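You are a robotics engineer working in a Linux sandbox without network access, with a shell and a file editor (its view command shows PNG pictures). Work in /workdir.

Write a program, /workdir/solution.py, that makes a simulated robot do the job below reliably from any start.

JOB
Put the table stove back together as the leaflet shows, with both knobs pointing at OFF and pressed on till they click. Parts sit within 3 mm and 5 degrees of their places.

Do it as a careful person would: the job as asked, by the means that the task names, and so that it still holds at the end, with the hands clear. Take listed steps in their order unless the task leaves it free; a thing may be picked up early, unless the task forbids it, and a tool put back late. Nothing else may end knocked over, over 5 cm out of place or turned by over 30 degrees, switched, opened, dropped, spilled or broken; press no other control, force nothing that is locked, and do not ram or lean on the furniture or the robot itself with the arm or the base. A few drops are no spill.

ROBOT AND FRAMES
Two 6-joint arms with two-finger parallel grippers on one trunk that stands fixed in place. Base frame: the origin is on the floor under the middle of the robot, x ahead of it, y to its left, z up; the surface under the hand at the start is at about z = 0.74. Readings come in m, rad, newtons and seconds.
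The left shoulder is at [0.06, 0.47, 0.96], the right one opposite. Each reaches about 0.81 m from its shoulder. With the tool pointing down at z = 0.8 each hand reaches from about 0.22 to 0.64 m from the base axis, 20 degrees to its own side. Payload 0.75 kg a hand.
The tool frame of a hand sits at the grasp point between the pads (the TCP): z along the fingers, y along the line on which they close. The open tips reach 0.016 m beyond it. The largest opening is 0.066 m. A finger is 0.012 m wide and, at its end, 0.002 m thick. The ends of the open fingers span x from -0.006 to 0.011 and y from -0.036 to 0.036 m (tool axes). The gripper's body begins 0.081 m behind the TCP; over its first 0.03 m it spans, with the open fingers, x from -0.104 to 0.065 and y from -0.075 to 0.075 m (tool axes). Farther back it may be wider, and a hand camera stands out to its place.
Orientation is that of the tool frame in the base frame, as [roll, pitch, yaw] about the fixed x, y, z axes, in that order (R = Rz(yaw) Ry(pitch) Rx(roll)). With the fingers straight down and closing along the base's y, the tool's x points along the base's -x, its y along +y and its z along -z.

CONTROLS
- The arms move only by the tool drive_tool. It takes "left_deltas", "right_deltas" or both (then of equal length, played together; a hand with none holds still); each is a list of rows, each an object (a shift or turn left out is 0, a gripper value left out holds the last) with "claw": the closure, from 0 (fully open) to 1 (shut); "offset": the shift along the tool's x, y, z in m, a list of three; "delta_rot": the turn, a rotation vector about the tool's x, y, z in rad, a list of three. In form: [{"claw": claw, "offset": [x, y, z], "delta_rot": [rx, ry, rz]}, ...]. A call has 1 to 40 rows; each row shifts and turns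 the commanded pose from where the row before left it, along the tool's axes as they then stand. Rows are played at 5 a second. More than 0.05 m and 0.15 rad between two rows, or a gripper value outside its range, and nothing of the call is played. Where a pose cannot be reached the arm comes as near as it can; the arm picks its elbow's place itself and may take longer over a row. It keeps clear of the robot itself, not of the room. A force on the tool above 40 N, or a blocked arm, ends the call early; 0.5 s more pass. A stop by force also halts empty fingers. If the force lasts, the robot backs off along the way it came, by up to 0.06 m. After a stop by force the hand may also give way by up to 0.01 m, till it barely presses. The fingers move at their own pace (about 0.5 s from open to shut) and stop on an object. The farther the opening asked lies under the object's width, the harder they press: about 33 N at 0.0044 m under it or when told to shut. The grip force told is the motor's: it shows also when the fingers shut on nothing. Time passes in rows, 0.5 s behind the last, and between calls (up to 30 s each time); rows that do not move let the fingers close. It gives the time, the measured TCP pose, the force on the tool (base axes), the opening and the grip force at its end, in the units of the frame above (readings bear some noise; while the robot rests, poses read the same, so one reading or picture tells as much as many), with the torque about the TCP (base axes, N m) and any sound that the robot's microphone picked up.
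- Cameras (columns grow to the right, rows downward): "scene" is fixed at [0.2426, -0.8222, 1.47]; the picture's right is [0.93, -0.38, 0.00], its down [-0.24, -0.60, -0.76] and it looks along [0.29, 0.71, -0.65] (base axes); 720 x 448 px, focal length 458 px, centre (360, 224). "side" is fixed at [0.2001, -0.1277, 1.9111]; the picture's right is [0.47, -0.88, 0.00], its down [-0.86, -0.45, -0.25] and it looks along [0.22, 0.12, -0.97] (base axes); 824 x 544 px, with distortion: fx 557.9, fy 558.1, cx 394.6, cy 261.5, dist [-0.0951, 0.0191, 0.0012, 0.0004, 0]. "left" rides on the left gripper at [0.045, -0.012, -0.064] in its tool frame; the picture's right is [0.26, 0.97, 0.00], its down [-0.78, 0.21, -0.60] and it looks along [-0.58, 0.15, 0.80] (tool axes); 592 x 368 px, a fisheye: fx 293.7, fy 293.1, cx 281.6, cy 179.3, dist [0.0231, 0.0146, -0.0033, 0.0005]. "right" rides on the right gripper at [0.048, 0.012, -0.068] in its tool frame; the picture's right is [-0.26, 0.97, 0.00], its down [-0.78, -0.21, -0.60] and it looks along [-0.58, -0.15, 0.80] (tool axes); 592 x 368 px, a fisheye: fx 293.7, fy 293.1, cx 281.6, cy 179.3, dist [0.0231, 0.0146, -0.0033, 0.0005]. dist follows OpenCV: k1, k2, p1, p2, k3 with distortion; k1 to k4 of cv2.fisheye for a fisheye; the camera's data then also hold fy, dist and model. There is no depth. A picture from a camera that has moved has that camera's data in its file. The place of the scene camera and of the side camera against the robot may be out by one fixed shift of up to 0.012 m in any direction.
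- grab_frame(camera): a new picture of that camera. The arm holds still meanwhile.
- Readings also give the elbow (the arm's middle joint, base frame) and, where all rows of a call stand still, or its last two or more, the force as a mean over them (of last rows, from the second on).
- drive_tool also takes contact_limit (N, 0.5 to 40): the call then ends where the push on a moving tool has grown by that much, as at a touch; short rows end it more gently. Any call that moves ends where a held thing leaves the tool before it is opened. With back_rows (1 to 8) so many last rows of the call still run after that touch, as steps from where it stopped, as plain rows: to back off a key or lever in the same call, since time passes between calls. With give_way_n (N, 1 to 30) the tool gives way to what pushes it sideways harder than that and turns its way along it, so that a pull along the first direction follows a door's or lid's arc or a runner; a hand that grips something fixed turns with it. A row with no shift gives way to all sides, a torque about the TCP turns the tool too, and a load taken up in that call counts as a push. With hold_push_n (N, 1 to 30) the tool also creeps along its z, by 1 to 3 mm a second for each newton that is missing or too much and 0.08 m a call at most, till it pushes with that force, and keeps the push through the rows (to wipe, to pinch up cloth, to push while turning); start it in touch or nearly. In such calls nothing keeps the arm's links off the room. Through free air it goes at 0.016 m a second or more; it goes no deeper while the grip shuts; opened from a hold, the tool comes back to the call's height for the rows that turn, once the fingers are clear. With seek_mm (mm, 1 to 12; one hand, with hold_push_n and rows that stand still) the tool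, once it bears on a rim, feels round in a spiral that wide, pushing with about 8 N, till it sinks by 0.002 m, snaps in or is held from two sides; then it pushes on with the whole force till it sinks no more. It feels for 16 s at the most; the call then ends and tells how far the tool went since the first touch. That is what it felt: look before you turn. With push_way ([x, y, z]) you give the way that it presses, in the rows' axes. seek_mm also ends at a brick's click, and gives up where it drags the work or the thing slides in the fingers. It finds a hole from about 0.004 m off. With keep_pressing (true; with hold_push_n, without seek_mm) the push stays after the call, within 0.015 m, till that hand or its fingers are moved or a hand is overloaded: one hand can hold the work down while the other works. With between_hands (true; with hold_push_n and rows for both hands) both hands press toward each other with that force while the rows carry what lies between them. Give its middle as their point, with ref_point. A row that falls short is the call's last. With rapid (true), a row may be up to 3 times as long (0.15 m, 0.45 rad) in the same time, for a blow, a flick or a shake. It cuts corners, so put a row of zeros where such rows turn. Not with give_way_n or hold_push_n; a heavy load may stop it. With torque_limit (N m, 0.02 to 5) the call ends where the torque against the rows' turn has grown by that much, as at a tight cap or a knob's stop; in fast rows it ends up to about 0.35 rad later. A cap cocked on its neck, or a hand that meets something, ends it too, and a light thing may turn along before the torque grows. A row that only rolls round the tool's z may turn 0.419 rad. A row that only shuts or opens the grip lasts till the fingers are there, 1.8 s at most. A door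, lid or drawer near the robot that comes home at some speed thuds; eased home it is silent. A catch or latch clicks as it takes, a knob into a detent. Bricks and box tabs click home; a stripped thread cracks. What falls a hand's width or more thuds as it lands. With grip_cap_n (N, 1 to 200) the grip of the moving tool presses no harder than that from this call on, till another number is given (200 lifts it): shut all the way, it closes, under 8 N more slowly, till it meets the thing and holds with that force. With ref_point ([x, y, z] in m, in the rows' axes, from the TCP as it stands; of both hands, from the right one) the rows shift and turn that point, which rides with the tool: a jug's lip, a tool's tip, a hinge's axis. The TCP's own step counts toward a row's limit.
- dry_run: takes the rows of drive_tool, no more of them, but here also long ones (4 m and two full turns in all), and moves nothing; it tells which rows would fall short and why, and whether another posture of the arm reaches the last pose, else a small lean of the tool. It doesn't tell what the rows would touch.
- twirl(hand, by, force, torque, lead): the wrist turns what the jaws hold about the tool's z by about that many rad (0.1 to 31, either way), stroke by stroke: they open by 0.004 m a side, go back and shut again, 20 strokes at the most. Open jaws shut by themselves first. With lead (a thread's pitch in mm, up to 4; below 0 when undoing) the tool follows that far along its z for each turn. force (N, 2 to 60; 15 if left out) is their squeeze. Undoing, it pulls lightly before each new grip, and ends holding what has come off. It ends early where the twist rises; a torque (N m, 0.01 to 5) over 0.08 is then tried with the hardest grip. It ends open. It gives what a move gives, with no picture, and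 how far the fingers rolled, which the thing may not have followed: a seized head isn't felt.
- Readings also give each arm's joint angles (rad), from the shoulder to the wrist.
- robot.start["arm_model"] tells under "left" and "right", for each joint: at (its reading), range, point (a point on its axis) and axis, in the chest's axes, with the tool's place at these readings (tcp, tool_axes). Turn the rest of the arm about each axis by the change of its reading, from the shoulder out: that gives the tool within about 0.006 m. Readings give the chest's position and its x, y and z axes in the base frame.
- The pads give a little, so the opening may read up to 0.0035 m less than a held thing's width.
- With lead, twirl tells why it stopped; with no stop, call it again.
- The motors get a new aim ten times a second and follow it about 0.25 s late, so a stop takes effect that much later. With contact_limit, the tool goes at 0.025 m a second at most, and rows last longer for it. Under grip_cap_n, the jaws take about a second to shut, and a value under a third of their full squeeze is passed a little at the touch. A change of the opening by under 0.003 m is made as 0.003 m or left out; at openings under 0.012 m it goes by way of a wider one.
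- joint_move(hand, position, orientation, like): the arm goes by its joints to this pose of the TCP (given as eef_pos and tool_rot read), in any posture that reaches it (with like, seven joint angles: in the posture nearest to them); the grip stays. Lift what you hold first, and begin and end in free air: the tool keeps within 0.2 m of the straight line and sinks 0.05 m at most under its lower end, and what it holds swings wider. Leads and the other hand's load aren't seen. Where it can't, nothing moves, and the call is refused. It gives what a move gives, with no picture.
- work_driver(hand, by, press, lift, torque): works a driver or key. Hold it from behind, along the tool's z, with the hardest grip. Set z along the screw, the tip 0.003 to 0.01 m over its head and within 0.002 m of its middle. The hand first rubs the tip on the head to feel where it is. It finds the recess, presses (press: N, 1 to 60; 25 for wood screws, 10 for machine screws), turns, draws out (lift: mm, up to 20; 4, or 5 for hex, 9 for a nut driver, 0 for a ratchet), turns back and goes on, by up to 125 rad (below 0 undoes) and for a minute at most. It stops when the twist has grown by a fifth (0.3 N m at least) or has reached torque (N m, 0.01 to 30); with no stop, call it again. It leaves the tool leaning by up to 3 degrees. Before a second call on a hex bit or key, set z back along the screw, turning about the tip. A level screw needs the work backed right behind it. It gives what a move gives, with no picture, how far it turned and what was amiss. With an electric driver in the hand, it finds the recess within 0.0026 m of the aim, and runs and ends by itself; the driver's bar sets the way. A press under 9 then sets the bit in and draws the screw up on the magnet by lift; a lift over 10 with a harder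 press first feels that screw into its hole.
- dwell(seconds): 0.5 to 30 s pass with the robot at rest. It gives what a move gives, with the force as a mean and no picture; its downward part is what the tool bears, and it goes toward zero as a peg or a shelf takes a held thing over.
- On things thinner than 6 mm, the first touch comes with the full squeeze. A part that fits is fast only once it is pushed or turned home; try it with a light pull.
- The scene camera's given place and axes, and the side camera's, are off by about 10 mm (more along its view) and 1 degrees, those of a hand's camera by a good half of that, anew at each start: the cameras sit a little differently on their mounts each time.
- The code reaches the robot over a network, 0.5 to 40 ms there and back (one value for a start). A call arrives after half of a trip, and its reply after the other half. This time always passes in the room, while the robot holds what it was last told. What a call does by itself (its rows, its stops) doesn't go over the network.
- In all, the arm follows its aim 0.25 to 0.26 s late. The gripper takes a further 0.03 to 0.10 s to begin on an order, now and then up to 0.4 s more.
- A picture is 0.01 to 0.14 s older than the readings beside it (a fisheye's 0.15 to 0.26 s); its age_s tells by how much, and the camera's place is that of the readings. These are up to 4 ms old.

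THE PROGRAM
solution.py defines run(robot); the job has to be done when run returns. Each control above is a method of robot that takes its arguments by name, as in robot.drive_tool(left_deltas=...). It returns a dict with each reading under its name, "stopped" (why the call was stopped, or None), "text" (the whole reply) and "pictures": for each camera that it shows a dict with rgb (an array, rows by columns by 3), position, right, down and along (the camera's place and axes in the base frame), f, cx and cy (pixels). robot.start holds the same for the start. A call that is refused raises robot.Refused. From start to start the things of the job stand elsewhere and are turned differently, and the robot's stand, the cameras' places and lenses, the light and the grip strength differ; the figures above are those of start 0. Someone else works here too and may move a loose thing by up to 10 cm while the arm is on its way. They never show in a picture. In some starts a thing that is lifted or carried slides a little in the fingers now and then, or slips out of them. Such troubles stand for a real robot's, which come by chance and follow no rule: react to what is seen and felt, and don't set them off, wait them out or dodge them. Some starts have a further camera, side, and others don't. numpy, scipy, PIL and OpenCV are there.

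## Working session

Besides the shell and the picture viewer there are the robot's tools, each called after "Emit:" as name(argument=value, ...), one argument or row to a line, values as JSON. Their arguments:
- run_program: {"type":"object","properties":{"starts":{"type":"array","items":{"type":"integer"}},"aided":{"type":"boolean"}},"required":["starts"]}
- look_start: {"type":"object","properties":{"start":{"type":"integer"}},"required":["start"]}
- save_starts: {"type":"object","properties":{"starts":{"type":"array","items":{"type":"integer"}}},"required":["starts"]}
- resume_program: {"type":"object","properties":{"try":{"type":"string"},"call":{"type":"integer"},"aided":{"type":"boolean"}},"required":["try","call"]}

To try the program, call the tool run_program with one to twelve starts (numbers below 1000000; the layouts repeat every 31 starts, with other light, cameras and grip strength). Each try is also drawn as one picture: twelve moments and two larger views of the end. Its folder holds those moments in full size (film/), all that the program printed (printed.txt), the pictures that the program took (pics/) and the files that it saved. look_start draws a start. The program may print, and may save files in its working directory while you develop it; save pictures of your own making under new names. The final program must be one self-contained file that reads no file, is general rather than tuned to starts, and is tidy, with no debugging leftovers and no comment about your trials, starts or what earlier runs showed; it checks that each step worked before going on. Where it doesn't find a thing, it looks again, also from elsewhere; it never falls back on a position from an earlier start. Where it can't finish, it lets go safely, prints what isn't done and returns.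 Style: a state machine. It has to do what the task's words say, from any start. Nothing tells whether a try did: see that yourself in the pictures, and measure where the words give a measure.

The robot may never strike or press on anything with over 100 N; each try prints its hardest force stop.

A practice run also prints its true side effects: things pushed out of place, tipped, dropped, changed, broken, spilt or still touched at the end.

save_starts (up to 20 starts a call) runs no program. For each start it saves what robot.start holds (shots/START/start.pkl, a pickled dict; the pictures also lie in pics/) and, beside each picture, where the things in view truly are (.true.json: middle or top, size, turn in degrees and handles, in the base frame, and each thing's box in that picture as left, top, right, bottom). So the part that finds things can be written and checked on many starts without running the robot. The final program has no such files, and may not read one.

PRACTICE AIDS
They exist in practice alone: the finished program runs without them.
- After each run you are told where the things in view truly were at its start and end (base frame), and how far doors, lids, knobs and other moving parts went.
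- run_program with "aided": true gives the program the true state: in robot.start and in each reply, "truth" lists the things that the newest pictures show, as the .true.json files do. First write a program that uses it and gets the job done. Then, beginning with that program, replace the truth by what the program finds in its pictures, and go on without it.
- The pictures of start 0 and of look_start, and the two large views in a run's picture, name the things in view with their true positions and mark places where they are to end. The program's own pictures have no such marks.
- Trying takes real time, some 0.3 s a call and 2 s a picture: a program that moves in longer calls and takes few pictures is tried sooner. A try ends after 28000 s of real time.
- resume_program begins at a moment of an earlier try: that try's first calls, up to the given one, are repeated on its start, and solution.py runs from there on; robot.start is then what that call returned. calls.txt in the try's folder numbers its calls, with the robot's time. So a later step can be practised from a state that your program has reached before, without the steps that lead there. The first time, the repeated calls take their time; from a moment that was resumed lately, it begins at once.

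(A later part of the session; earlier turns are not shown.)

```bash
cd /workdir/dev; cat p5_arm.py p6_room.py
```

```text
# ---------------------------------------------------------------------------
# The arms
# ---------------------------------------------------------------------------

SHOULDERS = {'left': np.array([0.06, 0.47, 0.96]), 'right': np.array([0.06, -0.47, 0.96])}
UPPER_ARM, FOREARM, HAND = np.array([0.06, 0.0, 0.3]), 0.3, 0.1997
FULL_OPENING = 0.066
JOINT_LOW = np.array([-2.9, -1.7, 0.3, -2.9, 0.12, -2.9])
JOINT_HIGH = np.array([2.9, 1.21, 2.7, 2.9, 2.1, 2.9])
# Friction: the idle way of a joint's command when it reverses, and the least jump that the joint makes.
JOINT_PLAY = np.array([9, 21, 9, 1, 0, 6]) * 0.001
JOINT_JUMP = np.array([2.5, 4, 6, 7, 7, 9]) * 0.001
# Joint zeros, shift and tilt of the arm's foot, shift and turn of the hand: how far each may be out.
ERROR_SIZES = np.array([0.025, 0.02, 0.02, 0.05, 0.04, 0.05] + [0.006] * 3 + [0.007] * 2 + [0.001] * 3 + [0.003] * 3)


def forward(joints):
    """The tool's pose, from the shoulder."""
    upper = rot_z(joints[0]) @ rot_y(joints[1])
    lower = upper @ rot_y(joints[2])
    axes = lower @ rot_z(joints[3]) @ rot_y(joints[4]) @ rot_z(joints[5])
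    return pose(upper @ UPPER_ARM + FOREARM * lower[:, 2] + HAND * axes[:, 2], axes)


def backward(frames):
    """The joint angles for tool poses, from the shoulder. Out of reach, the elbow is straight."""
    axes = frames[..., :3, :3]
    x, y, z = np.moveaxis(frames[..., :3, 3] - HAND * axes[..., 2], -1, 0)
    upper, crook = norm(UPPER_ARM), math.atan2(UPPER_ARM[0], UPPER_ARM[2])
    bend = np.arccos(np.clip((x * x + y * y + z * z - upper ** 2 - FOREARM ** 2) / (2 * upper * FOREARM), -1, 1))
    rise = np.arctan2(np.hypot(x, y), z) - np.arctan2(FOREARM * np.sin(bend), upper + FOREARM * np.cos(bend))
    turn, pitch = np.arctan2(y, x), rise + bend
    along = np.stack([np.cos(turn) * np.sin(pitch), np.sin(turn) * np.sin(pitch), np.cos(pitch)], -1)
    across = np.stack([-np.sin(turn), np.cos(turn), 0 * turn], -1)
    wrist = np.stack([np.cross(across, along), across, along], -2) @ axes
    return np.stack([turn, rise - crook, bend + crook, np.arctan2(wrist[..., 1, 2], wrist[..., 0, 2]),
                     np.arccos(np.clip(wrist[..., 2, 2], -1, 1)), np.arctan2(wrist[..., 2, 1], -wrist[..., 2, 0])], -1)


class Arm:
    """One arm. Its readings are corrected by the fitted errors, and its commands lead by the joints' friction."""

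    def __init__(self, robot, name):
        self.robot, self.name, self.sounds = robot, name, ''
        self.set_errors(np.zeros(len(ERROR_SIZES)))
        self.read(robot.start)
        self.command = self.joints.copy()
        self.ways = np.zeros(6)
        self.home = pose([0.3, SHOULDERS[name][1], 1.03], tool_axes(0))
        camera = View(robot.start['pictures'][name], self.opening).camera
        self.told_mount = self.mount = inverse(forward(self.joints)) @ shifted(camera, -SHOULDERS[name])

    def set_errors(self, errors):
        self.errors = errors
        self.foot = pose(SHOULDERS[self.name] + errors[6:9], rot([*errors[9:11], 0]))
        self.hand = nudged(np.eye(4), errors[11:])

    def tool_at(self, joints):
        return self.foot @ forward(joints + self.errors[:6]) @ self.hand

    def joints_for(self, tools):
        return backward(inverse(self.foot) @ tools @ inverse(self.hand)) - self.errors[:6]

    def freedom(self, tools):
        """How far the joints stay from their limits, from a straight elbow and from a straight wrist."""
        joints = self.joints_for(tools)
        return np.minimum(joints - JOINT_LOW - np.maximum(-self.errors[:6], 0), JOINT_HIGH - joints).min(-1)

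    def wrist(self, tool):
        """The wrist's place, from the shoulder."""
        return apply(tool, [0, 0, -HAND]) - self.foot[:3, 3]

    def drawn_in(self, tool, reach):
        """The tool pose, shifted level till the wrist is within that reach of the shoulder."""
        x, y, z = self.wrist(tool)
        share = math.sqrt(max(reach ** 2 - z ** 2, 0)) / math.hypot(x, y)
        return shifted(tool, min(share - 1, 0) * np.array([x, y, 0]))

    @property
    def tool(self):
        return self.tool_at(self.joints)

    def read(self, reply):
        axes = Rotation.from_euler('xyz', reply[self.name + '_tool_rot']).as_matrix()
        self.joints = backward(pose(np.array(reply[self.name + '_eef_pos']) - SHOULDERS[self.name], axes))
        self.opening = reply[self.name + '_grip_width']
        self.squeeze = reply[self.name + '_gripper_force']  #dbg
        self.force = np.array(reply[self.name + '_contact_force'])
        self.reply, self.sounds = reply, self.sounds + str(reply.get('heard') or '')

    def drive(self, rows, **options):
        self.read(self.robot.drive_tool(**{self.name + '_deltas': rows}, **options))
        if self.reply['stopped']:
            self.command, self.ways = self.joints.copy(), np.zeros(6)
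        return not self.reply['stopped']

    def follow(self, path):
        """Passes through the joint angles of the path, one a row. Tells whether the arm went unhindered."""
        expected, rows = self.joints.copy(), []
        for joints in path:
            moves = abs(joints - expected) > 0.6 * JOINT_JUMP
            ways = np.where(moves, np.sign(joints - expected), self.ways)
            command = self.command + moves * (joints - expected) + (ways - self.ways) * JOINT_PLAY / 2
            command = np.clip(command, JOINT_LOW - 0.07, JOINT_HIGH + 0.01)
            step = difference(forward(self.command), forward(command))
            pieces = int(max(norm(step[:3]) / 0.049, norm(step[3:]) / 0.149)) + 1
            rows += [{'offset': (rot(-step[3:] * k / pieces) @ step[:3] / pieces).tolist(),
                      'delta_rot': (step[3:] / pieces).tolist()} for k in range(pieces)]
            self.command, self.ways, expected = command, ways, np.where(moves, joints, expected)
        rows.append({'offset': [0, 0, 0]})
        return all(self.drive(rows[first:first + 40]) for first in range(0, len(rows), 40))

    def sweep(self, joints):
        """Goes to the joint angles by the joints, with a soft start and a soft end."""
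        start = self.joints
        tools = [forward(start + share * (joints - start)) for share in np.linspace(0, 1, 9)]
        steps = np.array([difference(a, b) for a, b in zip(tools, tools[1:])])
        count = 2 + int(8 * max(np.linalg.norm(steps[:, :3], axis=1).max() / 0.028,
                                np.linalg.norm(steps[:, 3:], axis=1).max() / 0.09, abs(joints - start).max() / 0.8))
        shares = (1 - np.cos(np.linspace(0, math.pi, count + 1)[1:])) / 2
        return self.follow(start + shares[:, None] * (joints - start))

    def glide(self, target, pace):
        """Goes to the pose in a straight line."""
        start = self.tool
        step = difference(start, target)
        count = 1 + int(max(norm(step[:3]), norm(step[3:]) * 0.2) / pace)
        tools = np.array([blend(start, target, (k + 1) / count) for k in range(count)])
        return self.freedom(tools).min() > -0.07 and self.follow(self.joints_for(tools))

    def miss(self, target, point, joints):
        """How far a point of the tool lies from its target, and how far the tool is turned from it."""
        tool = self.tool_at(joints)
        return np.concatenate([apply(target, point) - apply(tool, point), rotvec(target[:3, :3] @ tool[:3, :3].T)])

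    def settle(self, target, point, slack, tries=10):
        """Corrects the pose in free air, by the joints whose jumps suit best, till it is within the slack."""
        for _ in range(tries):
            miss = self.miss(target, point, self.joints) / slack
            if norm(miss) < 1:
                return True
            beside = np.stack([self.miss(target, point, self.joints + 1e-4 * e) / slack for e in np.eye(6)], 1)
            gains = (miss[:, None] - beside) / 1e-4
            scatter = ((gains * JOINT_JUMP * 0.4) ** 2).sum(0)
            best, choice = miss @ miss, None
            for used in np.array(list(itertools.product((0, 1), repeat=6))[1:], bool):
                turns, active = np.zeros(6), gains[:, used]
                turns[used] = np.linalg.solve(active.T @ active + 100 * np.eye(used.sum()), active.T @ miss)
                turns = np.sign(turns) * np.clip(abs(turns), JOINT_JUMP, 0.05)
                left = norm(miss - gains @ turns) ** 2 + scatter[used].sum()
                if left < best:
                    best, choice = left, turns
            if choice is None or not self.follow(self.joints + np.array([[0.6], [1]]) * choice):
                break
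        return norm(self.miss(target, point, self.joints) / slack) < 2

    def seek(self, force):
        """Presses straight down, feeling round for the hole."""
        down = -self.tool[2, :3]
        self.drive([{'offset': [0, 0, 0]}] * 3, hold_push_n=force, seek_mm=4, push_way=down.tolist())
        self.command, self.ways = self.joints.copy(), np.zeros(6)

    def grip(self, opening):
        return self.drive([{'claw': min(max(1 - opening / FULL_OPENING, 0.0), 1.0)}])

    def look(self):
        """A picture of the hand's camera, taken at rest."""
        self.read(self.robot.dwell(seconds=0.5))
        return self.view_of(self.robot.grab_frame(camera=self.name))

    def view_of(self, reply):
        view = View(reply['pictures'][self.name], self.opening)
        view.joints = backward(shifted(view.camera, -SHOULDERS[self.name]) @ inverse(self.told_mount))
        self.place_camera(view)
        return view

    def place_camera(self, view):
        view.camera = self.tool_at(view.joints) @ self.mount
        view.mask_fingers(self.mount)

    def find_mount(self, views):
        """Fits the camera's place on the hand to the fingers in the views."""
        for view in views:
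            view.camera, view.clear = np.eye(4), view.field
        told = inverse(self.told_mount)
        places = grid(told, span(0.012, 0.0015), span(0.012, 0.0015), span(0.02, 0.002))
        scores = sum(view.scan(Fingers.outline(view, told), places, 2) for view in views[:3])
        starts = peaks(places, scores, 4, 0.003)
        fits = [fit(views, Fingers, place, 0.006, 0.007, (6, 4, 3, 2, 2), told) for place in starts]
        best = max(fits, key=lambda found: found.met, default=Fit(told))
        self.mount = inverse(best.place)
        for view in views:
            self.place_camera(view)
        return best.quality > 0.6


# ---------------------------------------------------------------------------
# The room: what stands where, and ways for the hands that keep clear of it
# ---------------------------------------------------------------------------

BODY_POINTS = np.array([(x, y, z) for z in (-81, -111) for x in np.linspace(-104, 65, 8)
                        for y in np.linspace(-75, 75, 7) if z == -81 or abs(y) == 75 or x in (-104, 65)]
                       + [(x, y, z) for x, z in ((38, -72), (58, -57)) for y in (-25, 0, 25)]
                       + [(45 * math.cos(k), 45 * math.sin(k), z) for z in (-155, -200) for k in range(6)]) * MM
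GAZE_START, GAZE = np.array([0.0475, 0, -0.0675]), unit(np.array([-0.5, 0, 0.87]))
BACK = pose([0, 0, -0.022])
SHUT_TIPS = np.concatenate([finger_corners(0, side, np.arange(16, 0, -0.25) * MM).reshape(-1, 3) for side in (1, -1)])
# Ways through the air: the least height, and the wrist's reach halfway (None: by way of the hand's home)
WAYS = [*itertools.product((0, 0.86, 0.89, 0.92, 0.96, 1.0), (0.7, 0.53, 0.45)),
        (0.92, None), (1.0, None), (1.05, None)]
# Free spots on the left half of the stove: to stand a lying part up, and to turn an upturned one over
STANDS, TURNING_STANDS = [(-0.1, 0.19), (-0.1, 0.125)], [(-0.072, 0.17), (-0.072, 0.125)]


def finger_points(opening):
    depths = np.array([16, 10, 3, -5, -14, -24, -36, -50, -64]) * MM
    return np.concatenate([finger_corners(opening, side, depths).reshape(-1, 3) for side in (1, -1)])


def hand_points(opening):
    return np.vstack([BODY_POINTS, finger_points(opening)])


def carried(tools, points):
    """The points as each of the tool poses carries them."""
    return points @ tools[..., :3, :3].swapaxes(-1, -2) + tools[..., None, :3, 3]


def distance_to(frame, points, low, high, radius=None):
    """How far the points are from a box, or from a cylinder between two heights; below 0 inside it."""
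    local = apply(inverse(frame), points)
    if radius is None:
        beyond = np.maximum(np.array(low) - local, local - np.array(high))
    else:
        beyond = np.stack([np.hypot(local[..., 0], local[..., 1]) - radius,
                           np.maximum(low - local[..., 2], local[..., 2] - high)], -1)
    return np.linalg.norm(np.maximum(beyond, 0), axis=-1) + np.minimum(beyond.max(-1), 0)


def shortage(value, wanted, least):
    """A cost: 0 from the wanted value on, 1 at the least that will do, and very high below that."""
    share = np.maximum(wanted - value, 0) / (wanted - least)
    return share ** 2 + 100 * np.maximum(share - 1, 0)


def pokes(arm, point):
    """Tool poses that bring the lowest corner of the shut fingers to the point."""
    x, y, _ = point - SHOULDERS[arm.name]
    tools = np.array([pose(axes=tool_axes(math.atan2(y, x) + heading, lean))
                      for heading in span(45 * DEG, 15 * DEG) for lean in np.arange(0, 56, 5) * DEG])
    tips = carried(tools, SHUT_TIPS)
    tools[:, :3, 3] = point - tips[range(len(tools)), tips[..., 2].argmin(1)]
    return tools


def driven_to(tools, seat, way):
    """How far along the way, from its seat, the shut fingers inside a bowl make it stand at least."""
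    points = carried(tools, SHUT_TIPS) - seat[:3, 3]
    radii = np.interp(points[..., 2], *BOWL_WALL.T, right=1)
    return (points @ way - np.sqrt(np.maximum(radii ** 2 - (points @ np.cross(UP, way)) ** 2, 0))).max(-1)


class Plan:
    """The arm for a part, its tool in the part's frame, and that frame where it is taken and where it goes."""

    def __init__(self, cost, arm, kind, grasp, start, goal, final):
        self.cost, self.arm = cost, arm
        self.take, self.hold, self.give = kind.takes[grasp], kind.holds[grasp], kind.gives[grasp]
        self.start, self.goal, self.final = start, goal, final
        self.mouth = STOVE_Z + kind.mouth if final else goal[2, 3]


class Room:
    def __init__(self):
        self.stove, self.stove_known = pose([0.58, 0, STOVE_Z]), False
        self.parts = parts_in_order()

    def move_stove(self, stove):
        """The stove stands elsewhere now, and the parts in their seats with it."""
        for part in self.parts:
            if part.seated:
                part.place = stove @ inverse(self.stove) @ part.place
        self.stove = stove

    def gaps(self, points, ignored=None):
        """How far sets of points stay from the stove, its leaflet, the robot's deck and the parts."""
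        half = apply(inverse(self.stove), points)
        half[..., 1] = abs(half[..., 1])
        quarter = abs(half - np.array([*WELLS['left'], 0]) * MM)
        gaps = [distance_to(self.stove, points, (-0.131, -0.236, -0.1), (0.131, 0.236, 0)),
                distance_to(self.stove, points, (0.16, -0.23, -0.1), (0.5, 0.23, 0.2)),
                distance_to(pose(np.array([*LUG, 0]) * MM), quarter, 0, 0.007, 0.008),
                distance_to(pose(np.array([*SPINDLES['left'], 0]) * MM), half, 0, 0.016, 0.004),
                distance_to(pose(), points, (-1, -1, 0), (0.18, 1, 0.835))]
        gaps += [distance_to(part.place, points, 0, part.kind.height, part.kind.radius)
                 for part in self.parts if part.place is not None and part is not ignored]
        return np.min([gap.min(-1) for gap in gaps], 0)

    def clearance(self, points, ignored=None):
        """The same with the boards, and with what may lie on the table beyond them."""
        beyond = abs(apply(inverse(self.stove), points)[..., 1]) - 0.52
        floor = BOARD_Z + np.clip(beyond, 0, 0.045)
        return np.minimum(self.gaps(points, ignored), (points[..., 2] - floor).min(-1))

    def gaze(self, arm, aim, heading, lean, distance):
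        """A safe pose near the wished one from which the hand's camera looks at the aim."""
        turns, leans = span(60 * DEG, 15 * DEG), np.arange(-10, 61, 5) * DEG
        wishes = np.array(list(itertools.product(turns, leans, (0, 0.03, 0.07))))
        tools = np.array([pose(aim, tool_axes(heading + turn, tilt)) @ pose(-GAZE_START - (distance + farther) * GAZE)
                          for turn, tilt, farther in wishes])
        costs = (abs(wishes - [0, lean, 0]) @ [1, 2, 5] + 3 * shortage(arm.freedom(tools), 0.25, 0.03)
                 + 3 * shortage(self.clearance(carried(tools, hand_points(FULL_OPENING))), 0.045, 0.025))
        return tools[costs.argmin()] if costs.min() < 8 else None

    def route(self, arm, target, load):
        """The joint angles to pass on the first of the ways to the target that keeps hand and load clear."""
        points = np.vstack([hand_points(arm.opening), load])
        ends = np.array([arm.tool, target])
        at_ends = self.clearance(carried(ends, points))
        best, most = None, 0.002
        for height, reach in WAYS:
            first, last = (arm.drawn_in(shifted(end, max(height - end[2, 3], 0) * UP), max(norm(arm.wrist(end)), 0.595))
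                           for end in ends)
            halfway = arm.tool_at(arm.joints_for(np.array([first, last])).mean(0))
            if reach is None:
                middle = [arm.home]
            else:
                middle = [arm.drawn_in(halfway, reach)] if norm(arm.wrist(halfway)) > reach else []
            stops = np.clip(arm.joints_for(np.array([first, *middle, last, target])), JOINT_LOW, JOINT_HIGH)
            tools = np.array([arm.tool_at(a + share * (b - a)) for a, b in zip([arm.joints, *stops], stops)
                              for share in np.linspace(0, 1, 2 + int(abs(b - a).max() / 0.04))])
            from_ends = np.linalg.norm(tools[:, None, :3, 3] - ends[:, :3, 3], axis=2)
            unavoidable = (at_ends - 0.003 + 0.25 * from_ends).min(1)
            rooms = self.clearance(carried(tools, points))
            room = rooms[rooms < unavoidable].min(initial=0.02)
            if room >= 0.02:
                return stops
            if room > most:
                best, most = stops, room + 0.002
        return best

    def hand_cost(self, arm, tools, part):
        """How awkward the tool poses are for the arm, and how near its body comes to things."""
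        joints = arm.joints_for(tools)
        return (shortage(arm.freedom(tools), 0.4, 0.0) + shortage(arm.freedom(tools @ BACK), 0.3, 0.0)
                + 0.1 * abs(joints[..., 3]) + 0.04 * abs(joints[..., 5])
                + shortage(self.clearance(carried(tools, BODY_POINTS), part), 0.03, 0.002))

    def take_cost(self, arm, part, starts):
        """The cost of each grasp on the part, for each of the frames by which it may be taken."""
        kind = part.kind
        tools = starts @ kind.takes[:, None]
        fingers = carried(tools, finger_points(kind.opening))
        floor = apply(part.place, kind.hull)[:, 2].min()
        return (self.hand_cost(arm, tools, part) + shortage(self.gaps(fingers, part), 0.012, -0.002)
                + shortage(fingers[..., 2].min(-1) - floor, 0.002, -0.001) + 2 * starts[:, 2, 1] ** 2)

    def push(self, arm, part, offset):
        """The way in which to push a bowl that is so far off its seat, and the tool's pose at the end of the push."""
        seat, pushes = part.seat(self.stove), []
        for turn in span(45 * DEG, 15 * DEG):
            way = rot_z(turn) @ unit(-offset)
            tools = pokes(arm, seat[:3, 3] + 0.055 * way + 0.014 * UP)
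            tools[:, :3, 3] -= driven_to(tools, seat, way)[:, None] * way
            costs = (self.hand_cost(arm, tools, part) + shortage(arm.freedom(pose(-0.012 * way) @ tools), 0.1, 0.0)
                     + 4 * turn ** 2 + 700 * abs(driven_to(pose(0.001 * UP) @ tools, seat, way)))
            pushes.append((costs.min(), way, tools[costs.argmin()]))
        cost, way, tool = min(pushes, key=lambda push: push[0])
        note(f'  push cost {cost:.1f} lean {tilt_of(-tool)/DEG:.0f} way', way[:2] * 10)  #dbg
        return (way, tool) if cost < 8 else None

    def goals(self, part):
        """The frames in which the part may be set down, with their costs: its seat, or a free spot on the stove."""
        seats = part.seat(self.stove) @ (TURNS_BETWEEN_LUGS if part.kind is BOWL else part.kind.turns)
        goals = [(seats, 0, True)]
        if part.kind in BURNERS.values():
            goals += [(seats @ pose(rise * UP), 100 * rise, True) for rise in (0.009, 0.017)]
        if part.kind in CAPS.values():
            goals += [(seats @ pose(tilt * part.kind.radius * UP, rot_y(-tilt)), 15 * tilt, True)
                      for tilt in (5 * DEG, 10 * DEG)]
        if tilt_of(part.start()) > (38 if part.kind in CAPS.values() else 120) * DEG:
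            goals = self.stands(part, TURNING_STANDS, [math.pi], 4)
            for tilt in part.kind.righted:
                goals += self.stands(part, TURNING_STANDS, [tilt, -tilt], tilt)
        elif tilt_of(part.start()) > 35 * DEG:
            goals += self.stands(part, STANDS, [0], 0.5)
        return goals

    def stands(self, part, spots, tilts, cost):
        """The free spots on the part's side of the stove as goals, at which it is tilted in one of these ways."""
        kind, goals = part.kind, []
        for x, y in spots:
            stand = self.stove @ pose([x, y if part.side == 'left' else -y, 0])
            if self.gaps(apply(stand, kind.hull) + 0.03 * UP, part) > 0.02:
                frames = [stand @ ALL_TURNS @ kind.resting(np.zeros(3), rot_y(tilt)) for tilt in tilts]
                goals.append((np.concatenate(frames), cost + 3 * (0.19 - y), False))
        return goals

    def plan(self, arms, part, near=None):
        """The best way to take the part and set it down: unlike those that failed, and with a tool pose like near."""
        kind, plans = part.kind, []
        starts = part.start() @ kind.turns

        def unlike(tool):
            return np.linalg.norm((starts @ kind.takes[:, None] - tool)[..., :3, :3], axis=(2, 3))

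        liking = (sum(np.maximum(1 - unlike(tool), 0) for _, tool in part.failures[-3:])
                  + (0 if near is None else 0.3 * unlike(near)))
        for arm in arms:
            takes = self.take_cost(arm, part, starts) + (0 if arm.name == part.side else 0.3)
            for goals, extra, final in self.goals(part) if takes.min() < 5 else ():
                gives = self.hand_cost(arm, goals @ kind.gives[:, None], part)
                costs = takes + (kind.costs * (1 if final else 0.3) + gives.min(1) + extra)[:, None]
                costs = np.where(costs < 8, costs + liking, math.inf)
                k, turn = np.unravel_index(costs.argmin(), costs.shape)
                plans.append(Plan(costs[k, turn], arm, kind, k, starts[turn], goals[gives[k].argmin()], final))
        return min((plan for plan in plans if plan.cost < math.inf), key=lambda plan: plan.cost, default=None)
```

```bash
cd /workdir/dev; cat p8_job.py
```

```text
# ---------------------------------------------------------------------------
# The job, as a state machine: each state is a method that returns the next
# ---------------------------------------------------------------------------

# Looks: the aim in the stove's frame (mm) on the left side, heading and lean (degrees), distance (mm)
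CALIBRATION_LOOKS = [(-60, 60, -20, 0, 300), (-45, 80, -60, 20, 240), (-35, 80, 5, 30, 220), (-20, 110, -95, 25, 320),
                     (-110, 60, -10, 15, 340)]
SURVEY_LOOKS = [(-195, 50, -30, 5, 250), (-200, 170, 10, 0, 250), (-200, 290, -10, 0, 270), (-140, 420, 0, 0, 320),
                (70, 420, 0, 10, 310)]
STOVE_LOOKS = [(10, 120, -30, 15, 230), (-80, 45, -30, 15, 210)]
SLACK = np.array([0.9, 0.9, 1.5, 25, 25, 30]) * 0.001
NO_LOAD = np.zeros((0, 3))
FIRM_TOUCH = 15
MOST_TRIES, MOST_TROUBLES = 8, 40


class Hindered(Exception):
    """A move could not be made."""


class Job:
    def __init__(self, robot):
        self.robot, self.room = robot, Room()
        self.arms = [Arm(robot, name) for name in SHOULDERS]
        self.part = self.plan = self.arm = None
        self.held = self.taken_at = self.target = None
        self.stove_doubted = self.stove_checked = False
        self.troubles = self.inspections = 0

    def run(self):
        state = self.calibrate
        while state:
            note(state.__name__, self.part)  #dbg
            try:
                state = state()
            except (Hindered, self.robot.Refused) as trouble:
                print(f'{self.part or "looking"}: {trouble}')
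                note('  TROUBLE', trouble)  #dbg
                self.troubles += 1
                if state == self.finish:
                    return
                if self.troubles > MOST_TROUBLES:
                    state = self.finish
                else:
                    state = self.let_down if state == self.put_back else self.recover

    # -- Moving and looking

    def travel(self, arm, target):
        """Takes a hand to the target through free air, with the other hand at its home."""
        other = self.arms[1 - self.arms.index(arm)]
        if target is not arm.home and norm(other.tool[:3, 3] - other.home[:3, 3]) > 0.03:
            self.travel(other, other.home)
        holding = arm is self.arm and self.held is not None
        route = self.room.route(arm, target, apply(inverse(self.held), self.part.kind.hull) if holding else NO_LOAD)
        if route is None:
            raise Hindered('no clear way')
        for joints in route:
            if abs(joints - arm.joints).max() > 0.04 and not arm.sweep(joints):
                raise Hindered(arm.reply['stopped'])
        self.glide(arm, target)

    @staticmethod
    def glide(arm, target, pace=0.012):
        if not arm.glide(target, pace):
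            raise Hindered(arm.reply['stopped'] or 'out of reach')

    def look_at(self, arm, aim, heading, lean, distance):
        """A view of a point, or None where the arm cannot get one."""
        tool = self.room.gaze(arm, aim, heading, lean, distance)
        if tool is None:
            return None
        self.travel(arm, tool)
        return arm.look()

    def look_round(self, arm, looks, height):
        side = 1 if arm.name == 'left' else -1
        for x, y, heading, lean, distance in looks:
            aim = apply(self.room.stove, [x * MM, side * y * MM, height - STOVE_Z])
            view = self.look_at(arm, aim, side * heading * DEG, lean * DEG, distance * MM)
            if view:
                yield view

    def nearest_arm(self, point):
        return min(self.arms, key=lambda arm: norm(point - SHOULDERS[arm.name]))

    def stove_shape(self):
        return stove_shape([part.side for part in self.room.parts if part.kind is BOWL and part.seated])

    def covers(self):
        return [(part.kind.shape, part.place) for part in self.room.parts if part.seated and part.kind is not BOWL]

    def offset_in(self, view, near):
        """By how much the view shows the stove, near a point, away from where it is known to be."""
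        stove = self.room.stove
        view.covers += self.covers()
        found = fit([view], self.stove_shape(), stove, 0.0013, 0.004)
        offset = apply(found.place @ inverse(stove), near) - near
        note(f'  stove q{found.quality:.2f}/{found.met}', offset * 1000); keep(view, None, found.place, 'stove')  #dbg
        self.stove_doubted = found.quality < 0.6 or norm(offset) > 0.003
        return offset if found.quality > 0.55 else np.zeros(3)

    def adopt(self, fits, wanted):
        """Gives the best of the fits (kind, fit) to those of the wanted parts that have no place yet."""
        for kind, found in sorted(fits, key=lambda pair: -pair[1].score):
            part = next((part for part in wanted if part.kind is kind and part.place is None), None)
            if part is None:
                continue
            failed_there = sum(norm(found.place[:3, 3] - spot) < 0.02 for spot, _ in part.failures)
            if found.score < 0.53 + 0.06 * failed_there:
                continue
            rivals = [other for other in self.room.parts if overlap(kind, found.place, other)]
            if all(not other.seated and other not in wanted and other.score < found.score + 0.03 for other in rivals):
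                for other in rivals:
                    other.place = None
                part.place, part.score = found.place, found.score
                note_fit(self, part, found, 'adopt')  #dbg
        for left, right in zip(self.room.parts[::2], self.room.parts[1::2]):
            if left.kind is right.kind and not left.seated and not right.seated:
                aside = [0 if part.place is None else apply(inverse(self.room.stove), part.place[:3, 3])[1]
                         for part in (left, right)]
                if aside[0] < aside[1]:
                    left.place, right.place, left.score, right.score = right.place, left.place, right.score, left.score

    def holds(self):
        low, high = self.part.kind.widths
        return low < self.arm.opening < high

    def look_at_load(self):
        """Measures how the part sits in the fingers, and gives the view."""
        kind, view, tool = self.part.kind, self.arm.look(), self.arm.tool
        if not self.holds():
            raise Hindered('it slipped out')
        found = fit_in_hand(view, kind, tool, self.held)
        note(f'  load w {self.arm.opening*1000:.1f} q{found.quality:.2f}/{found.met}', difference(inverse(self.held) @ pose(kind.middle), inverse(tool) @ found.place @ pose(kind.middle))[:5] * 1000, true_of(self, view, kind, found.place)); keep(view, kind, found.place, 'load')  #dbg
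        if found.quality > 0.5:
            self.held = inverse(found.place) @ tool
        view.covers = [(kind.shape, tool @ inverse(self.held))]
        return view

    def lift_height(self):
        """How far the part has to rise from where it lay to be free of what stands beside it."""
        hull = apply(shifted(self.taken_at, 0.035 * UP) @ inverse(self.held), self.part.kind.hull)
        return 0.095 if self.part.kind is BOWL or self.room.gaps(hull, self.part) < 0.008 else 0.035

    # -- States

    def calibrate(self):
        """Finds the stove, and from pictures of it how far arms and cameras are from their readings."""
        shape, seen = stove_shape(), []

        def sight(arm, view, reach, turn):
            found = search_stove(view, shape, self.room.stove, reach, turn)
            note('  stove', arm.name, f'{found.quality:.2f}/{found.met}', quiet=True)  #dbg
            if found.quality > 0.6 and found.met > 60:
                seen.append((arm, view.joints, inverse(view.camera) @ found.place, found.information))
                self.room.stove = calibrate(self.arms, seen, found.place if len(seen) == 1 else self.room.stove)

        views = {arm: [arm.view_of(self.robot.start)] for arm in self.arms}
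        for arm in self.arms:
            arm.find_mount(views[arm])
            sight(arm, views[arm][0], 0.2, 15 * DEG)
        for arm in self.arms:
            for k, look in enumerate(CALIBRATION_LOOKS):
                arm.grip(0.033 if k in (0, 2) else FULL_OPENING)
                for view in self.look_round(arm, [look], STOVE_Z if seen else STOVE_Z + 0.08):
                    views[arm].append(view)
                    if k in (0, 4):
                        arm.find_mount(views[arm])
                    sight(arm, view, *((0.05, 7 * DEG) if seen else (0.2, 15 * DEG)))
        if min(sum(sighting[0] is arm for sighting in seen) for arm in self.arms) < 2:
            print('the stove was not found')
            return self.finish
        self.room.stove_known = True
        return self.survey

    def survey(self):
        """Finds the loose parts."""
        views = [view for arm in reversed(self.arms) for view in self.look_round(arm, SURVEY_LOOKS, BOARD_Z)]
        stove, parts = self.room.stove, self.room.parts
        kinds = list({part.kind: None for part in parts})
        self.adopt([(kind, found) for kind in kinds for found in sightings(views, kind, stove)], parts)
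        return self.choose

    def check_stove(self):
        """Finds the stove anew with a free hand's camera, in case it has been moved."""
        holding, shape, old = self.held is not None, self.stove_shape(), self.room.stove
        arm = next(arm for arm in self.arms if (arm is self.arm) != holding)
        arm.grip(FULL_OPENING)
        views = list(self.look_round(arm, CALIBRATION_LOOKS[2:], STOVE_Z))
        for view in views:
            view.covers = self.covers()
        guesses = [old] + [search_stove(view, shape, old, 0.11, 15 * DEG).place for view in views]
        stove = level_stove(views, shape, guesses)
        note('  stove now', difference(old, stove) * 1000)  #dbg
        self.stove_doubted, self.stove_checked = False, True
        if abs(apply(inverse(old) @ stove, STOVE_CORNERS) - STOVE_CORNERS).max() > 0.0035:
            self.room.move_stove(stove)
            self.plan.goal = stove @ inverse(old) @ self.plan.goal
            if not holding:
                self.part.place, self.part.seated = None, False
        return self.carry if holding else self.choose

    def choose(self):
        """Takes up the first step of the leaflet that is not done."""
        self.part = next((part for part in self.room.parts if not (part.seated and part.centred)), None)
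        if self.part is None:
            return self.inspect if self.inspections < 3 else self.finish
        self.part.tries += 1
        if self.part.seated:
            self.part.centred = self.part.tries > MOST_TRIES
            return self.check_bowl
        if self.part.tries > MOST_TRIES:
            return self.finish
        return self.find if self.part.place is None else self.approach

    def find(self):
        """Looks for the part: first where it was last seen, then all over the table."""
        part, stove = self.part, self.room.stove
        own = next(arm for arm in self.arms if arm.name == part.side)

        def looks():
            if part.last_seen is not None:
                arm = self.nearest_arm(part.last_seen)
                arm.grip(FULL_OPENING)
                spot = ground(stove, part.last_seen)
                x, y, _ = spot - SHOULDERS[arm.name]
                for turn in (-35, 35):
                    yield self.look_at(arm, spot, math.atan2(y, x) + turn * DEG, 10 * DEG, 0.25)
            for arm in sorted(self.arms, key=lambda arm: arm is not own):
                arm.grip(FULL_OPENING)
                yield from self.look_round(arm, SURVEY_LOOKS, BOARD_Z)
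                yield from self.look_round(arm, STOVE_LOOKS, STOVE_Z)

        views = []
        for view in filter(None, looks()):
            views.append(view)
            if len(views) >= 2:
                fits = sightings(views[-2:], part.kind, stove)
                fits.append(best_fit(views[-2:], part.kind.shape, [part.seat(stove)], 0.006, 0.002, (-0.002, 0.002)))
                if len(views) == 2 and part.last_seen is not None and part.kind.family in ('bowl', 'cap', 'support'):
                    fits.append(leaning_fit(views, part.kind, stove, part.last_seen))
                self.adopt([(part.kind, found) for found in fits], [part])
                if part.place is not None:
                    part.judge(stove)
                    return self.choose if part.seated else self.approach
        return self.choose

    def approach(self):
        """Brings a hand before the part and looks at it from there, till plan and picture agree."""
        part, near = self.part, None
        if part.kind is BOWL and norm((part.place - part.seat(self.room.stove))[:3, 3]) < 0.025:
            return self.slide_bowl
        for _ in range(4):
            self.plan = plan = self.room.plan(self.arms, part, near)
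            if plan is None:
                note('  NO PLAN')  #dbg
                break
            arm, tool, part.last_seen = plan.arm, plan.start @ plan.take, apply(part.place, part.kind.middle)
            note(f'  plan {arm.name} cost {plan.cost:.2f} lean {tilt_of(-tool)/DEG:.0f}>{tilt_of(-plan.goal@plan.give)/DEG:.0f} final {plan.final}')  #dbg
            if near is not None and arm is self.arm and (abs(difference(near, tool)) < [0.02] * 3 + [0.3] * 3).all():
                return self.take
            self.arm, near = arm, tool
            arm.grip(part.kind.opening)
            before, top = tool @ pose([0, 0, -0.035]), apply(part.place, part.kind.hull)[:, 2].max()
            self.travel(arm, shifted(before, max(top + 0.038 - before[2, 3], 0.012) * UP))
            view = arm.look()
            found = closer_fit([view], part.kind, self.room.stove, part.place)
            note_fit(self, part, found, 'pre')  #dbg
            if not convinces(view, part.kind, found):
                part.failures.append((part.place[:3, 3], tool))
                break
            part.place = side_up(view, part.kind, found.place)
        part.place = None
        return self.choose

    def take(self):
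        """Closes the fingers on the part and lifts it."""
        part, plan, arm = self.part, self.plan, self.arm
        tool = plan.start @ plan.take
        part.failures.append((part.place[:3, 3], tool))
        self.glide(arm, tool @ BACK)
        arm.settle(tool @ BACK, PAD, 1.4 * SLACK, 4)
        self.glide(arm, tool, 0.005)
        if norm(arm.miss(tool, PAD, arm.joints)[:3]) > 0.008:
            raise Hindered('the fingers met something')
        arm.settle(tool, PAD, 1.3 * SLACK, 5)
        miss = arm.miss(tool, PAD, arm.joints)[:3] * 1000  #dbg
        arm.grip(0)
        note(f'  closed {arm.opening*1000:.1f} {arm.squeeze:.0f}', miss)  #dbg
        if not self.holds():
            raise Hindered('the grip missed')
        part.failures.pop()
        step = difference(plan.take @ pose(PAD), inverse(plan.start) @ arm.tool @ pose(PAD))
        as_met = nudged(plan.hold @ pose(PAD), step * [1, 0, 1, 0, 1, 0]) @ pose(-PAD)
        self.held = plan.hold if part.kind is BOWL else as_met
        self.taken_at, self.stove_checked, arm.sounds = arm.tool, False, ''
        if part.kind is KNOB and part.sits(self.room.stove):
            return self.press
        part.place, part.clicked = None, False
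        self.glide(arm, shifted(arm.tool, 0.012 * UP), 0.003)
        self.glide(arm, shifted(arm.tool, self.lift_height() * UP), 0.008)
        self.look_at_load()
        return self.carry

    def carry(self):
        """Carries the part to above its goal, and measures part and goal in one picture."""
        kind, plan, arm = self.part.kind, self.plan, self.arm
        tool = plan.goal @ (plan.give if kind is BOWL else self.held)
        lowest = apply(tool @ inverse(self.held), kind.hull)[:, 2].min()
        self.travel(arm, shifted(tool, (plan.mouth + 0.018 - lowest) * UP))
        self.target = shifted(plan.goal, self.offset_in(self.look_at_load(), plan.goal[:3, 3]))
        if self.stove_doubted and not self.stove_checked:
            return self.check_stove
        return self.lay_bowl if kind is BOWL else self.set_down

    def lay_bowl(self):
        """Lands the far edge of the hanging bowl behind the well, and lowers the near edge."""
        arm = self.arm
        tool = self.target @ self.plan.give
        hanging, pads = tool @ inverse(self.held), apply(tool, PAD)
        level = pose(pads, swing(hanging[:3, 2], UP)) @ pose(-pads) @ hanging
        onward = unit((level[:3, 3] - pads) * [1, 1, 0])
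        far, goal = BOWL.radius * onward - BOWL.seat * UP, self.target[:3, 3] - 0.002 * onward
        landing = shifted(tool, goal + far - apply(hanging @ inverse(level), level[:3, 3] + far))
        ending = shifted(tool, goal - level[:3, 3] + 0.018 * UP)
        self.glide(arm, shifted(landing, 0.008 * UP), 0.008)
        arm.settle(shifted(landing, 0.008 * UP), PAD, 2 * SLACK, 3)
        self.glide(arm, landing, 0.004)
        self.glide(arm, ending, 0.005)
        arm.settle(ending, PAD, 2 * SLACK, 2)
        note('  end miss', arm.miss(ending, PAD, arm.joints)[:3] * 1000, f'w {arm.opening*1000:.1f}', 'far', self.room.stove[:3, :3].T @ onward)  #dbg
        self.part.place, self.held = self.target, None
        o = f'  release F {arm.force}'  #dbg
        arm.grip(0.026)
        o += f' {arm.force}'  #dbg
        self.glide(arm, shifted(arm.tool, 0.002 * UP - 0.014 * onward), 0.003)
        note(o, arm.force)  #dbg
        return self.withdraw

    def set_down(self):
        """Lowers the part to its goal; where it stands on a rim, feels for the hole."""
        kind, plan, arm = self.part.kind, self.plan, self.arm
        tool, foot = self.target @ self.held, inverse(self.held)[:3, 3]
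        over = shifted(tool, (plan.mouth + 0.003 - plan.goal[2, 3]) * UP)
        self.glide(arm, over, 0.005)
        arm.settle(over, foot, SLACK)
        o = f'  down {arm.miss(over, foot, arm.joints)[:3]*1000}'  #dbg

        def height():
            return -arm.miss(tool, foot, arm.joints)[2]

        stalls = 0
        while height() > 0.0025 and stalls < 2:
            before = height()
            self.glide(arm, shifted(tool, max(before - 0.005, 0.0005) * UP), 0.002)
            stalls = stalls + (2 if arm.force[2] > FIRM_TOUCH else 1) if before - height() < 0.001 else 0
            m = arm.miss(tool, foot, arm.joints) * -1000; o += f' ({m[0]:.1f},{m[1]:.1f},{m[2]:.1f})F{arm.force[2]:.0f}'  #dbg
        note(o)  #dbg
        standing = 0.008 if kind is KNOB else 0.0045
        if height() > standing and plan.final and kind is not SUPPORT:
            arm.seek(8)
            note('  sought', arm.miss(tool, foot, arm.joints)[:3] * -1000, arm.force)  #dbg
        if not self.holds():
            raise Hindered('it slipped out')
        if height() > standing:
            return self.lift_off
        if kind is KNOB and plan.final:
            return self.press
        if arm.force[2] < FIRM_TOUCH:
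            arm.settle(shifted(tool, (max(height(), 0) + 0.0005) * UP), foot, SLACK * [1, 1, 1.3, 1, 1, 1], 6)
        note('  rest', arm.miss(tool, foot, arm.joints)[:3] * -1000)  #dbg
        return self.let_go

    def press(self):
        """Presses the knob on till it clicks."""
        arm, part, strain = self.arm, self.part, 0
        while True:
            part.clicked |= 'snap' in arm.sounds or 'click' in arm.sounds
            if part.clicked or strain > 0.045 or arm.force[2] > 31:
                break
            before = arm.tool
            self.glide(arm, shifted(before, -0.004 * UP), 0.003)
            strain += max(0.004 - (before[2, 3] - arm.tool[2, 3]), 0.001)
        note('  press', arm.force, f'{strain * 1000:.0f}', part.clicked)  #dbg
        self.glide(arm, shifted(arm.tool, strain * UP), 0.004)
        return self.let_go if part.clicked else self.lift_off

    def lift_off(self):
        """Lifts a part that has not gone home, to aim it anew or, now and then, to take it anew."""
        self.glide(self.arm, shifted(self.arm.tool, 0.018 * UP), 0.004)
        self.part.tries += 1
        return self.carry if self.part.tries % 4 else self.put_back

    def let_go(self):
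        self.part.place, self.held = self.arm.tool @ inverse(self.held), None
        self.arm.grip(self.part.kind.opening)
        return self.withdraw

    def withdraw(self):
        """Draws the hand back, and sees whether the part sits in its place."""
        part, stove, arm = self.part, self.room.stove, self.arm
        part.last_seen = part.place[:3, 3]
        self.glide(arm, shifted(arm.tool @ pose([0, 0, -0.012]), 0.008 * UP), 0.004)
        self.glide(arm, shifted(arm.tool @ pose([0, 0, -0.025]), 0.012 * UP), 0.008)
        arm.grip(FULL_OPENING)
        view = arm.look()
        guesses = [part.place, pose(part.seat(stove)[:3, 3], self.plan.goal[:3, :3])][:1 + self.plan.final]
        found = best_fit([view], part.kind.shape, guesses, 0.006, 0.0015, (-0.002, 0.002), 0.003, 0.05)
        trusted = convinces(view, part.kind, found)
        view.covers = [(part.kind.shape, found.place)] * (part.kind is not BOWL)
        part.seated = part.kind is BOWL
        found.place = shifted(side_up(view, part.kind, found.place), -self.offset_in(view, part.last_seen))
        note_after(self, view, found)  #dbg
        part.place, part.score = found.place if trusted else None, found.score
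        part.judge(stove)
        if part.kind is BOWL and not part.seated:
            part.place = None
        return self.check_stove if self.stove_doubted else self.choose

    def slide_bowl(self):
        """Presses on the raised side of a bowl that is wedged in its well, and slides it home."""
        part, seat = self.part, self.part.seat(self.room.stove)
        self.arm = arm = self.nearest_arm(seat[:3, 3])
        flange = 0.070 * unit((part.place - seat)[:3, 3] * [1, 1, 0]) + BOWL.height * UP
        end = seat[:3, 3] + flange
        tools = pokes(arm, end)
        tool = tools[self.room.hand_cost(arm, tools, part).argmin()]
        start = shifted(tool, part.place[:3, 3] + swing(UP, part.place[:3, 2]) @ flange - end)
        note('  slide', (part.place - seat)[:3, 3] * 1000, (start - tool)[:3, 3] * 1000, f'lean {tilt_of(-tool)/DEG:.0f}')  #dbg
        arm.grip(0)
        self.travel(arm, shifted(start, 0.03 * UP))
        self.glide(arm, shifted(start, 0.004 * UP), 0.006)
        arm.settle(shifted(start, 0.004 * UP), PAD, 2 * SLACK, 3)
        self.glide(arm, shifted(start, -0.005 * UP), 0.002)
        note('  slid', arm.miss(start, PAD, arm.joints)[:3] * -1000, arm.force)  #dbg
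        self.glide(arm, shifted(tool, -0.002 * UP), 0.002)
        note('  slid', arm.miss(tool, PAD, arm.joints)[:3] * -1000, arm.force)  #dbg
        self.glide(arm, shifted(arm.tool, 0.03 * UP), 0.006)
        part.place, part.last_seen = None, end - flange
        return self.choose

    def check_bowl(self):
        """The bowl has play in its well: sees whether it has to be pushed to the middle."""
        part, stove = self.part, self.room.stove
        jet = part.seat(stove)[:3, 3] - BOWL.seat * UP
        self.arm = arm = self.nearest_arm(jet)
        arm.grip(FULL_OPENING)
        x, y, _ = jet - SHOULDERS[arm.name]
        views = (self.look_at(arm, jet, math.atan2(y, x) + turn * DEG, 20 * DEG, 0.17) for turn in (0, 35, -35))
        offsets = (bowl_offset(view, part, stove) for view in views if view)
        offset = next((offset for offset in offsets if offset is not None), None)
        if offset is not None and norm(offset) > 0.0015 and len(part.pushes) < MOST_TRIES:
            push = self.room.push(arm, part, offset)
            if push:
                part.pushes.append(push)
                return self.push_bowl
        if offset is None or norm(offset) > 0.003:
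            print(f'the {part} may lie off the middle of its well')
        part.centred = True
        return self.choose

    def push_bowl(self):
        """Pushes the bowl from inside with the shut fingers: farther after a short push, less after a long one."""
        part, arm = self.part, self.arm
        seat, (way, tool) = part.seat(self.room.stove), part.pushes[-1]
        aim = 0.0008 * sum(first @ second for (first, _), (second, _) in zip(part.pushes, part.pushes[1:])) - 0.0009
        arm.grip(0)
        self.travel(arm, shifted(tool, 0.03 * UP - 0.012 * way))
        self.glide(arm, shifted(tool, -0.012 * way), 0.008)
        arm.settle(shifted(tool, -0.009 * way), PAD, 2 * SLACK, 3)
        o = f'  pushing {aim * 1000:.1f}'  #dbg
        for step in range(8):
            short = aim - driven_to(arm.tool, seat, way)
            o += f' {driven_to(arm.tool, seat, way) * 1000:.1f}'  #dbg
            if short < 0.0011:
                break
            self.glide(arm, shifted(tool, (aim - 0.35 * min(short, 0.009) + 0.0004 * step) * way), 0.002)
        note(o, arm.miss(tool, PAD, arm.joints)[:3] * -1000)  #dbg
        self.glide(arm, shifted(tool, -0.012 * way), 0.005)
        self.glide(arm, shifted(tool, 0.03 * UP - 0.012 * way), 0.008)
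        return self.check_bowl

    def recover(self):
        """After a hindered move or a lost grip: frees the hand, and has the part looked for anew."""
        if self.held is not None and self.holds():
            return self.put_back
        if self.held is not None:
            self.part.last_seen, self.held = apply(self.arm.tool, PAD), None
        for arm in self.arms:
            if arm.tool[2, 3] < 0.9:
                if self.part and arm.opening > 0.0005:
                    arm.grip(max(arm.opening, self.part.kind.opening))
                arm.glide(shifted(arm.tool @ pose([0, 0, -0.02]), 0.03 * UP), 0.008)
        if self.part is None:
            return self.survey if self.room.stove_known else self.calibrate
        if not self.part.seated:
            self.part.place = None
        return self.choose

    def put_back(self):
        """Takes the part back to where it came from."""
        self.glide(self.arm, shifted(self.arm.tool, 0.02 * UP), 0.005)
        self.travel(self.arm, shifted(self.taken_at, self.lift_height() * UP))
        return self.let_down

    def let_down(self):
        """Lowers the part till it is borne, and opens the fingers."""
        arm = self.arm
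        for _ in range(60):
            before = arm.tool
            if not arm.glide(shifted(before, -0.006 * UP), 0.004) or arm.force[2] > 9 or before[2, 3] < TABLE_Z + 0.02:
                break
        self.part.last_seen, self.held = apply(arm.tool, PAD), None
        return self.recover

    def inspect(self):
        """Looks the stove over, and has whatever is no longer in its place done again."""
        self.inspections += 1
        for arm in self.arms:
            arm.grip(FULL_OPENING)
            views = list(self.look_round(arm, STOVE_LOOKS, STOVE_Z))
            for part in self.room.parts[4:]:
                shown = seeing(views, part.kind, part.place) if part.side == arm.name else []
                if shown:
                    found = best_fit(shown, part.kind.shape, [part.place], 0.004, 0.002, shift=0.003, turn=0.04)
                    note_fit(self, part, found, 'inspect')  #dbg
                    part.place = found.place if found.score > 0.25 else None
                    if not part.sits(self.room.stove, 0.006):
                        part.seated, part.place = False, None
        return self.finish if all(part.seated for part in self.room.parts) else self.choose

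    def finish(self):
        """Tells what is not done, lets go, and takes the hands away."""
        for part in self.room.parts:
            if not part.seated:
                print(f'not done: the {part} is not in its place')
        if self.held is not None:
            self.let_down()
            self.recover()
        for arm in self.arms:
            self.travel(arm, arm.home)


def run(robot):
    Job(robot).run()
```

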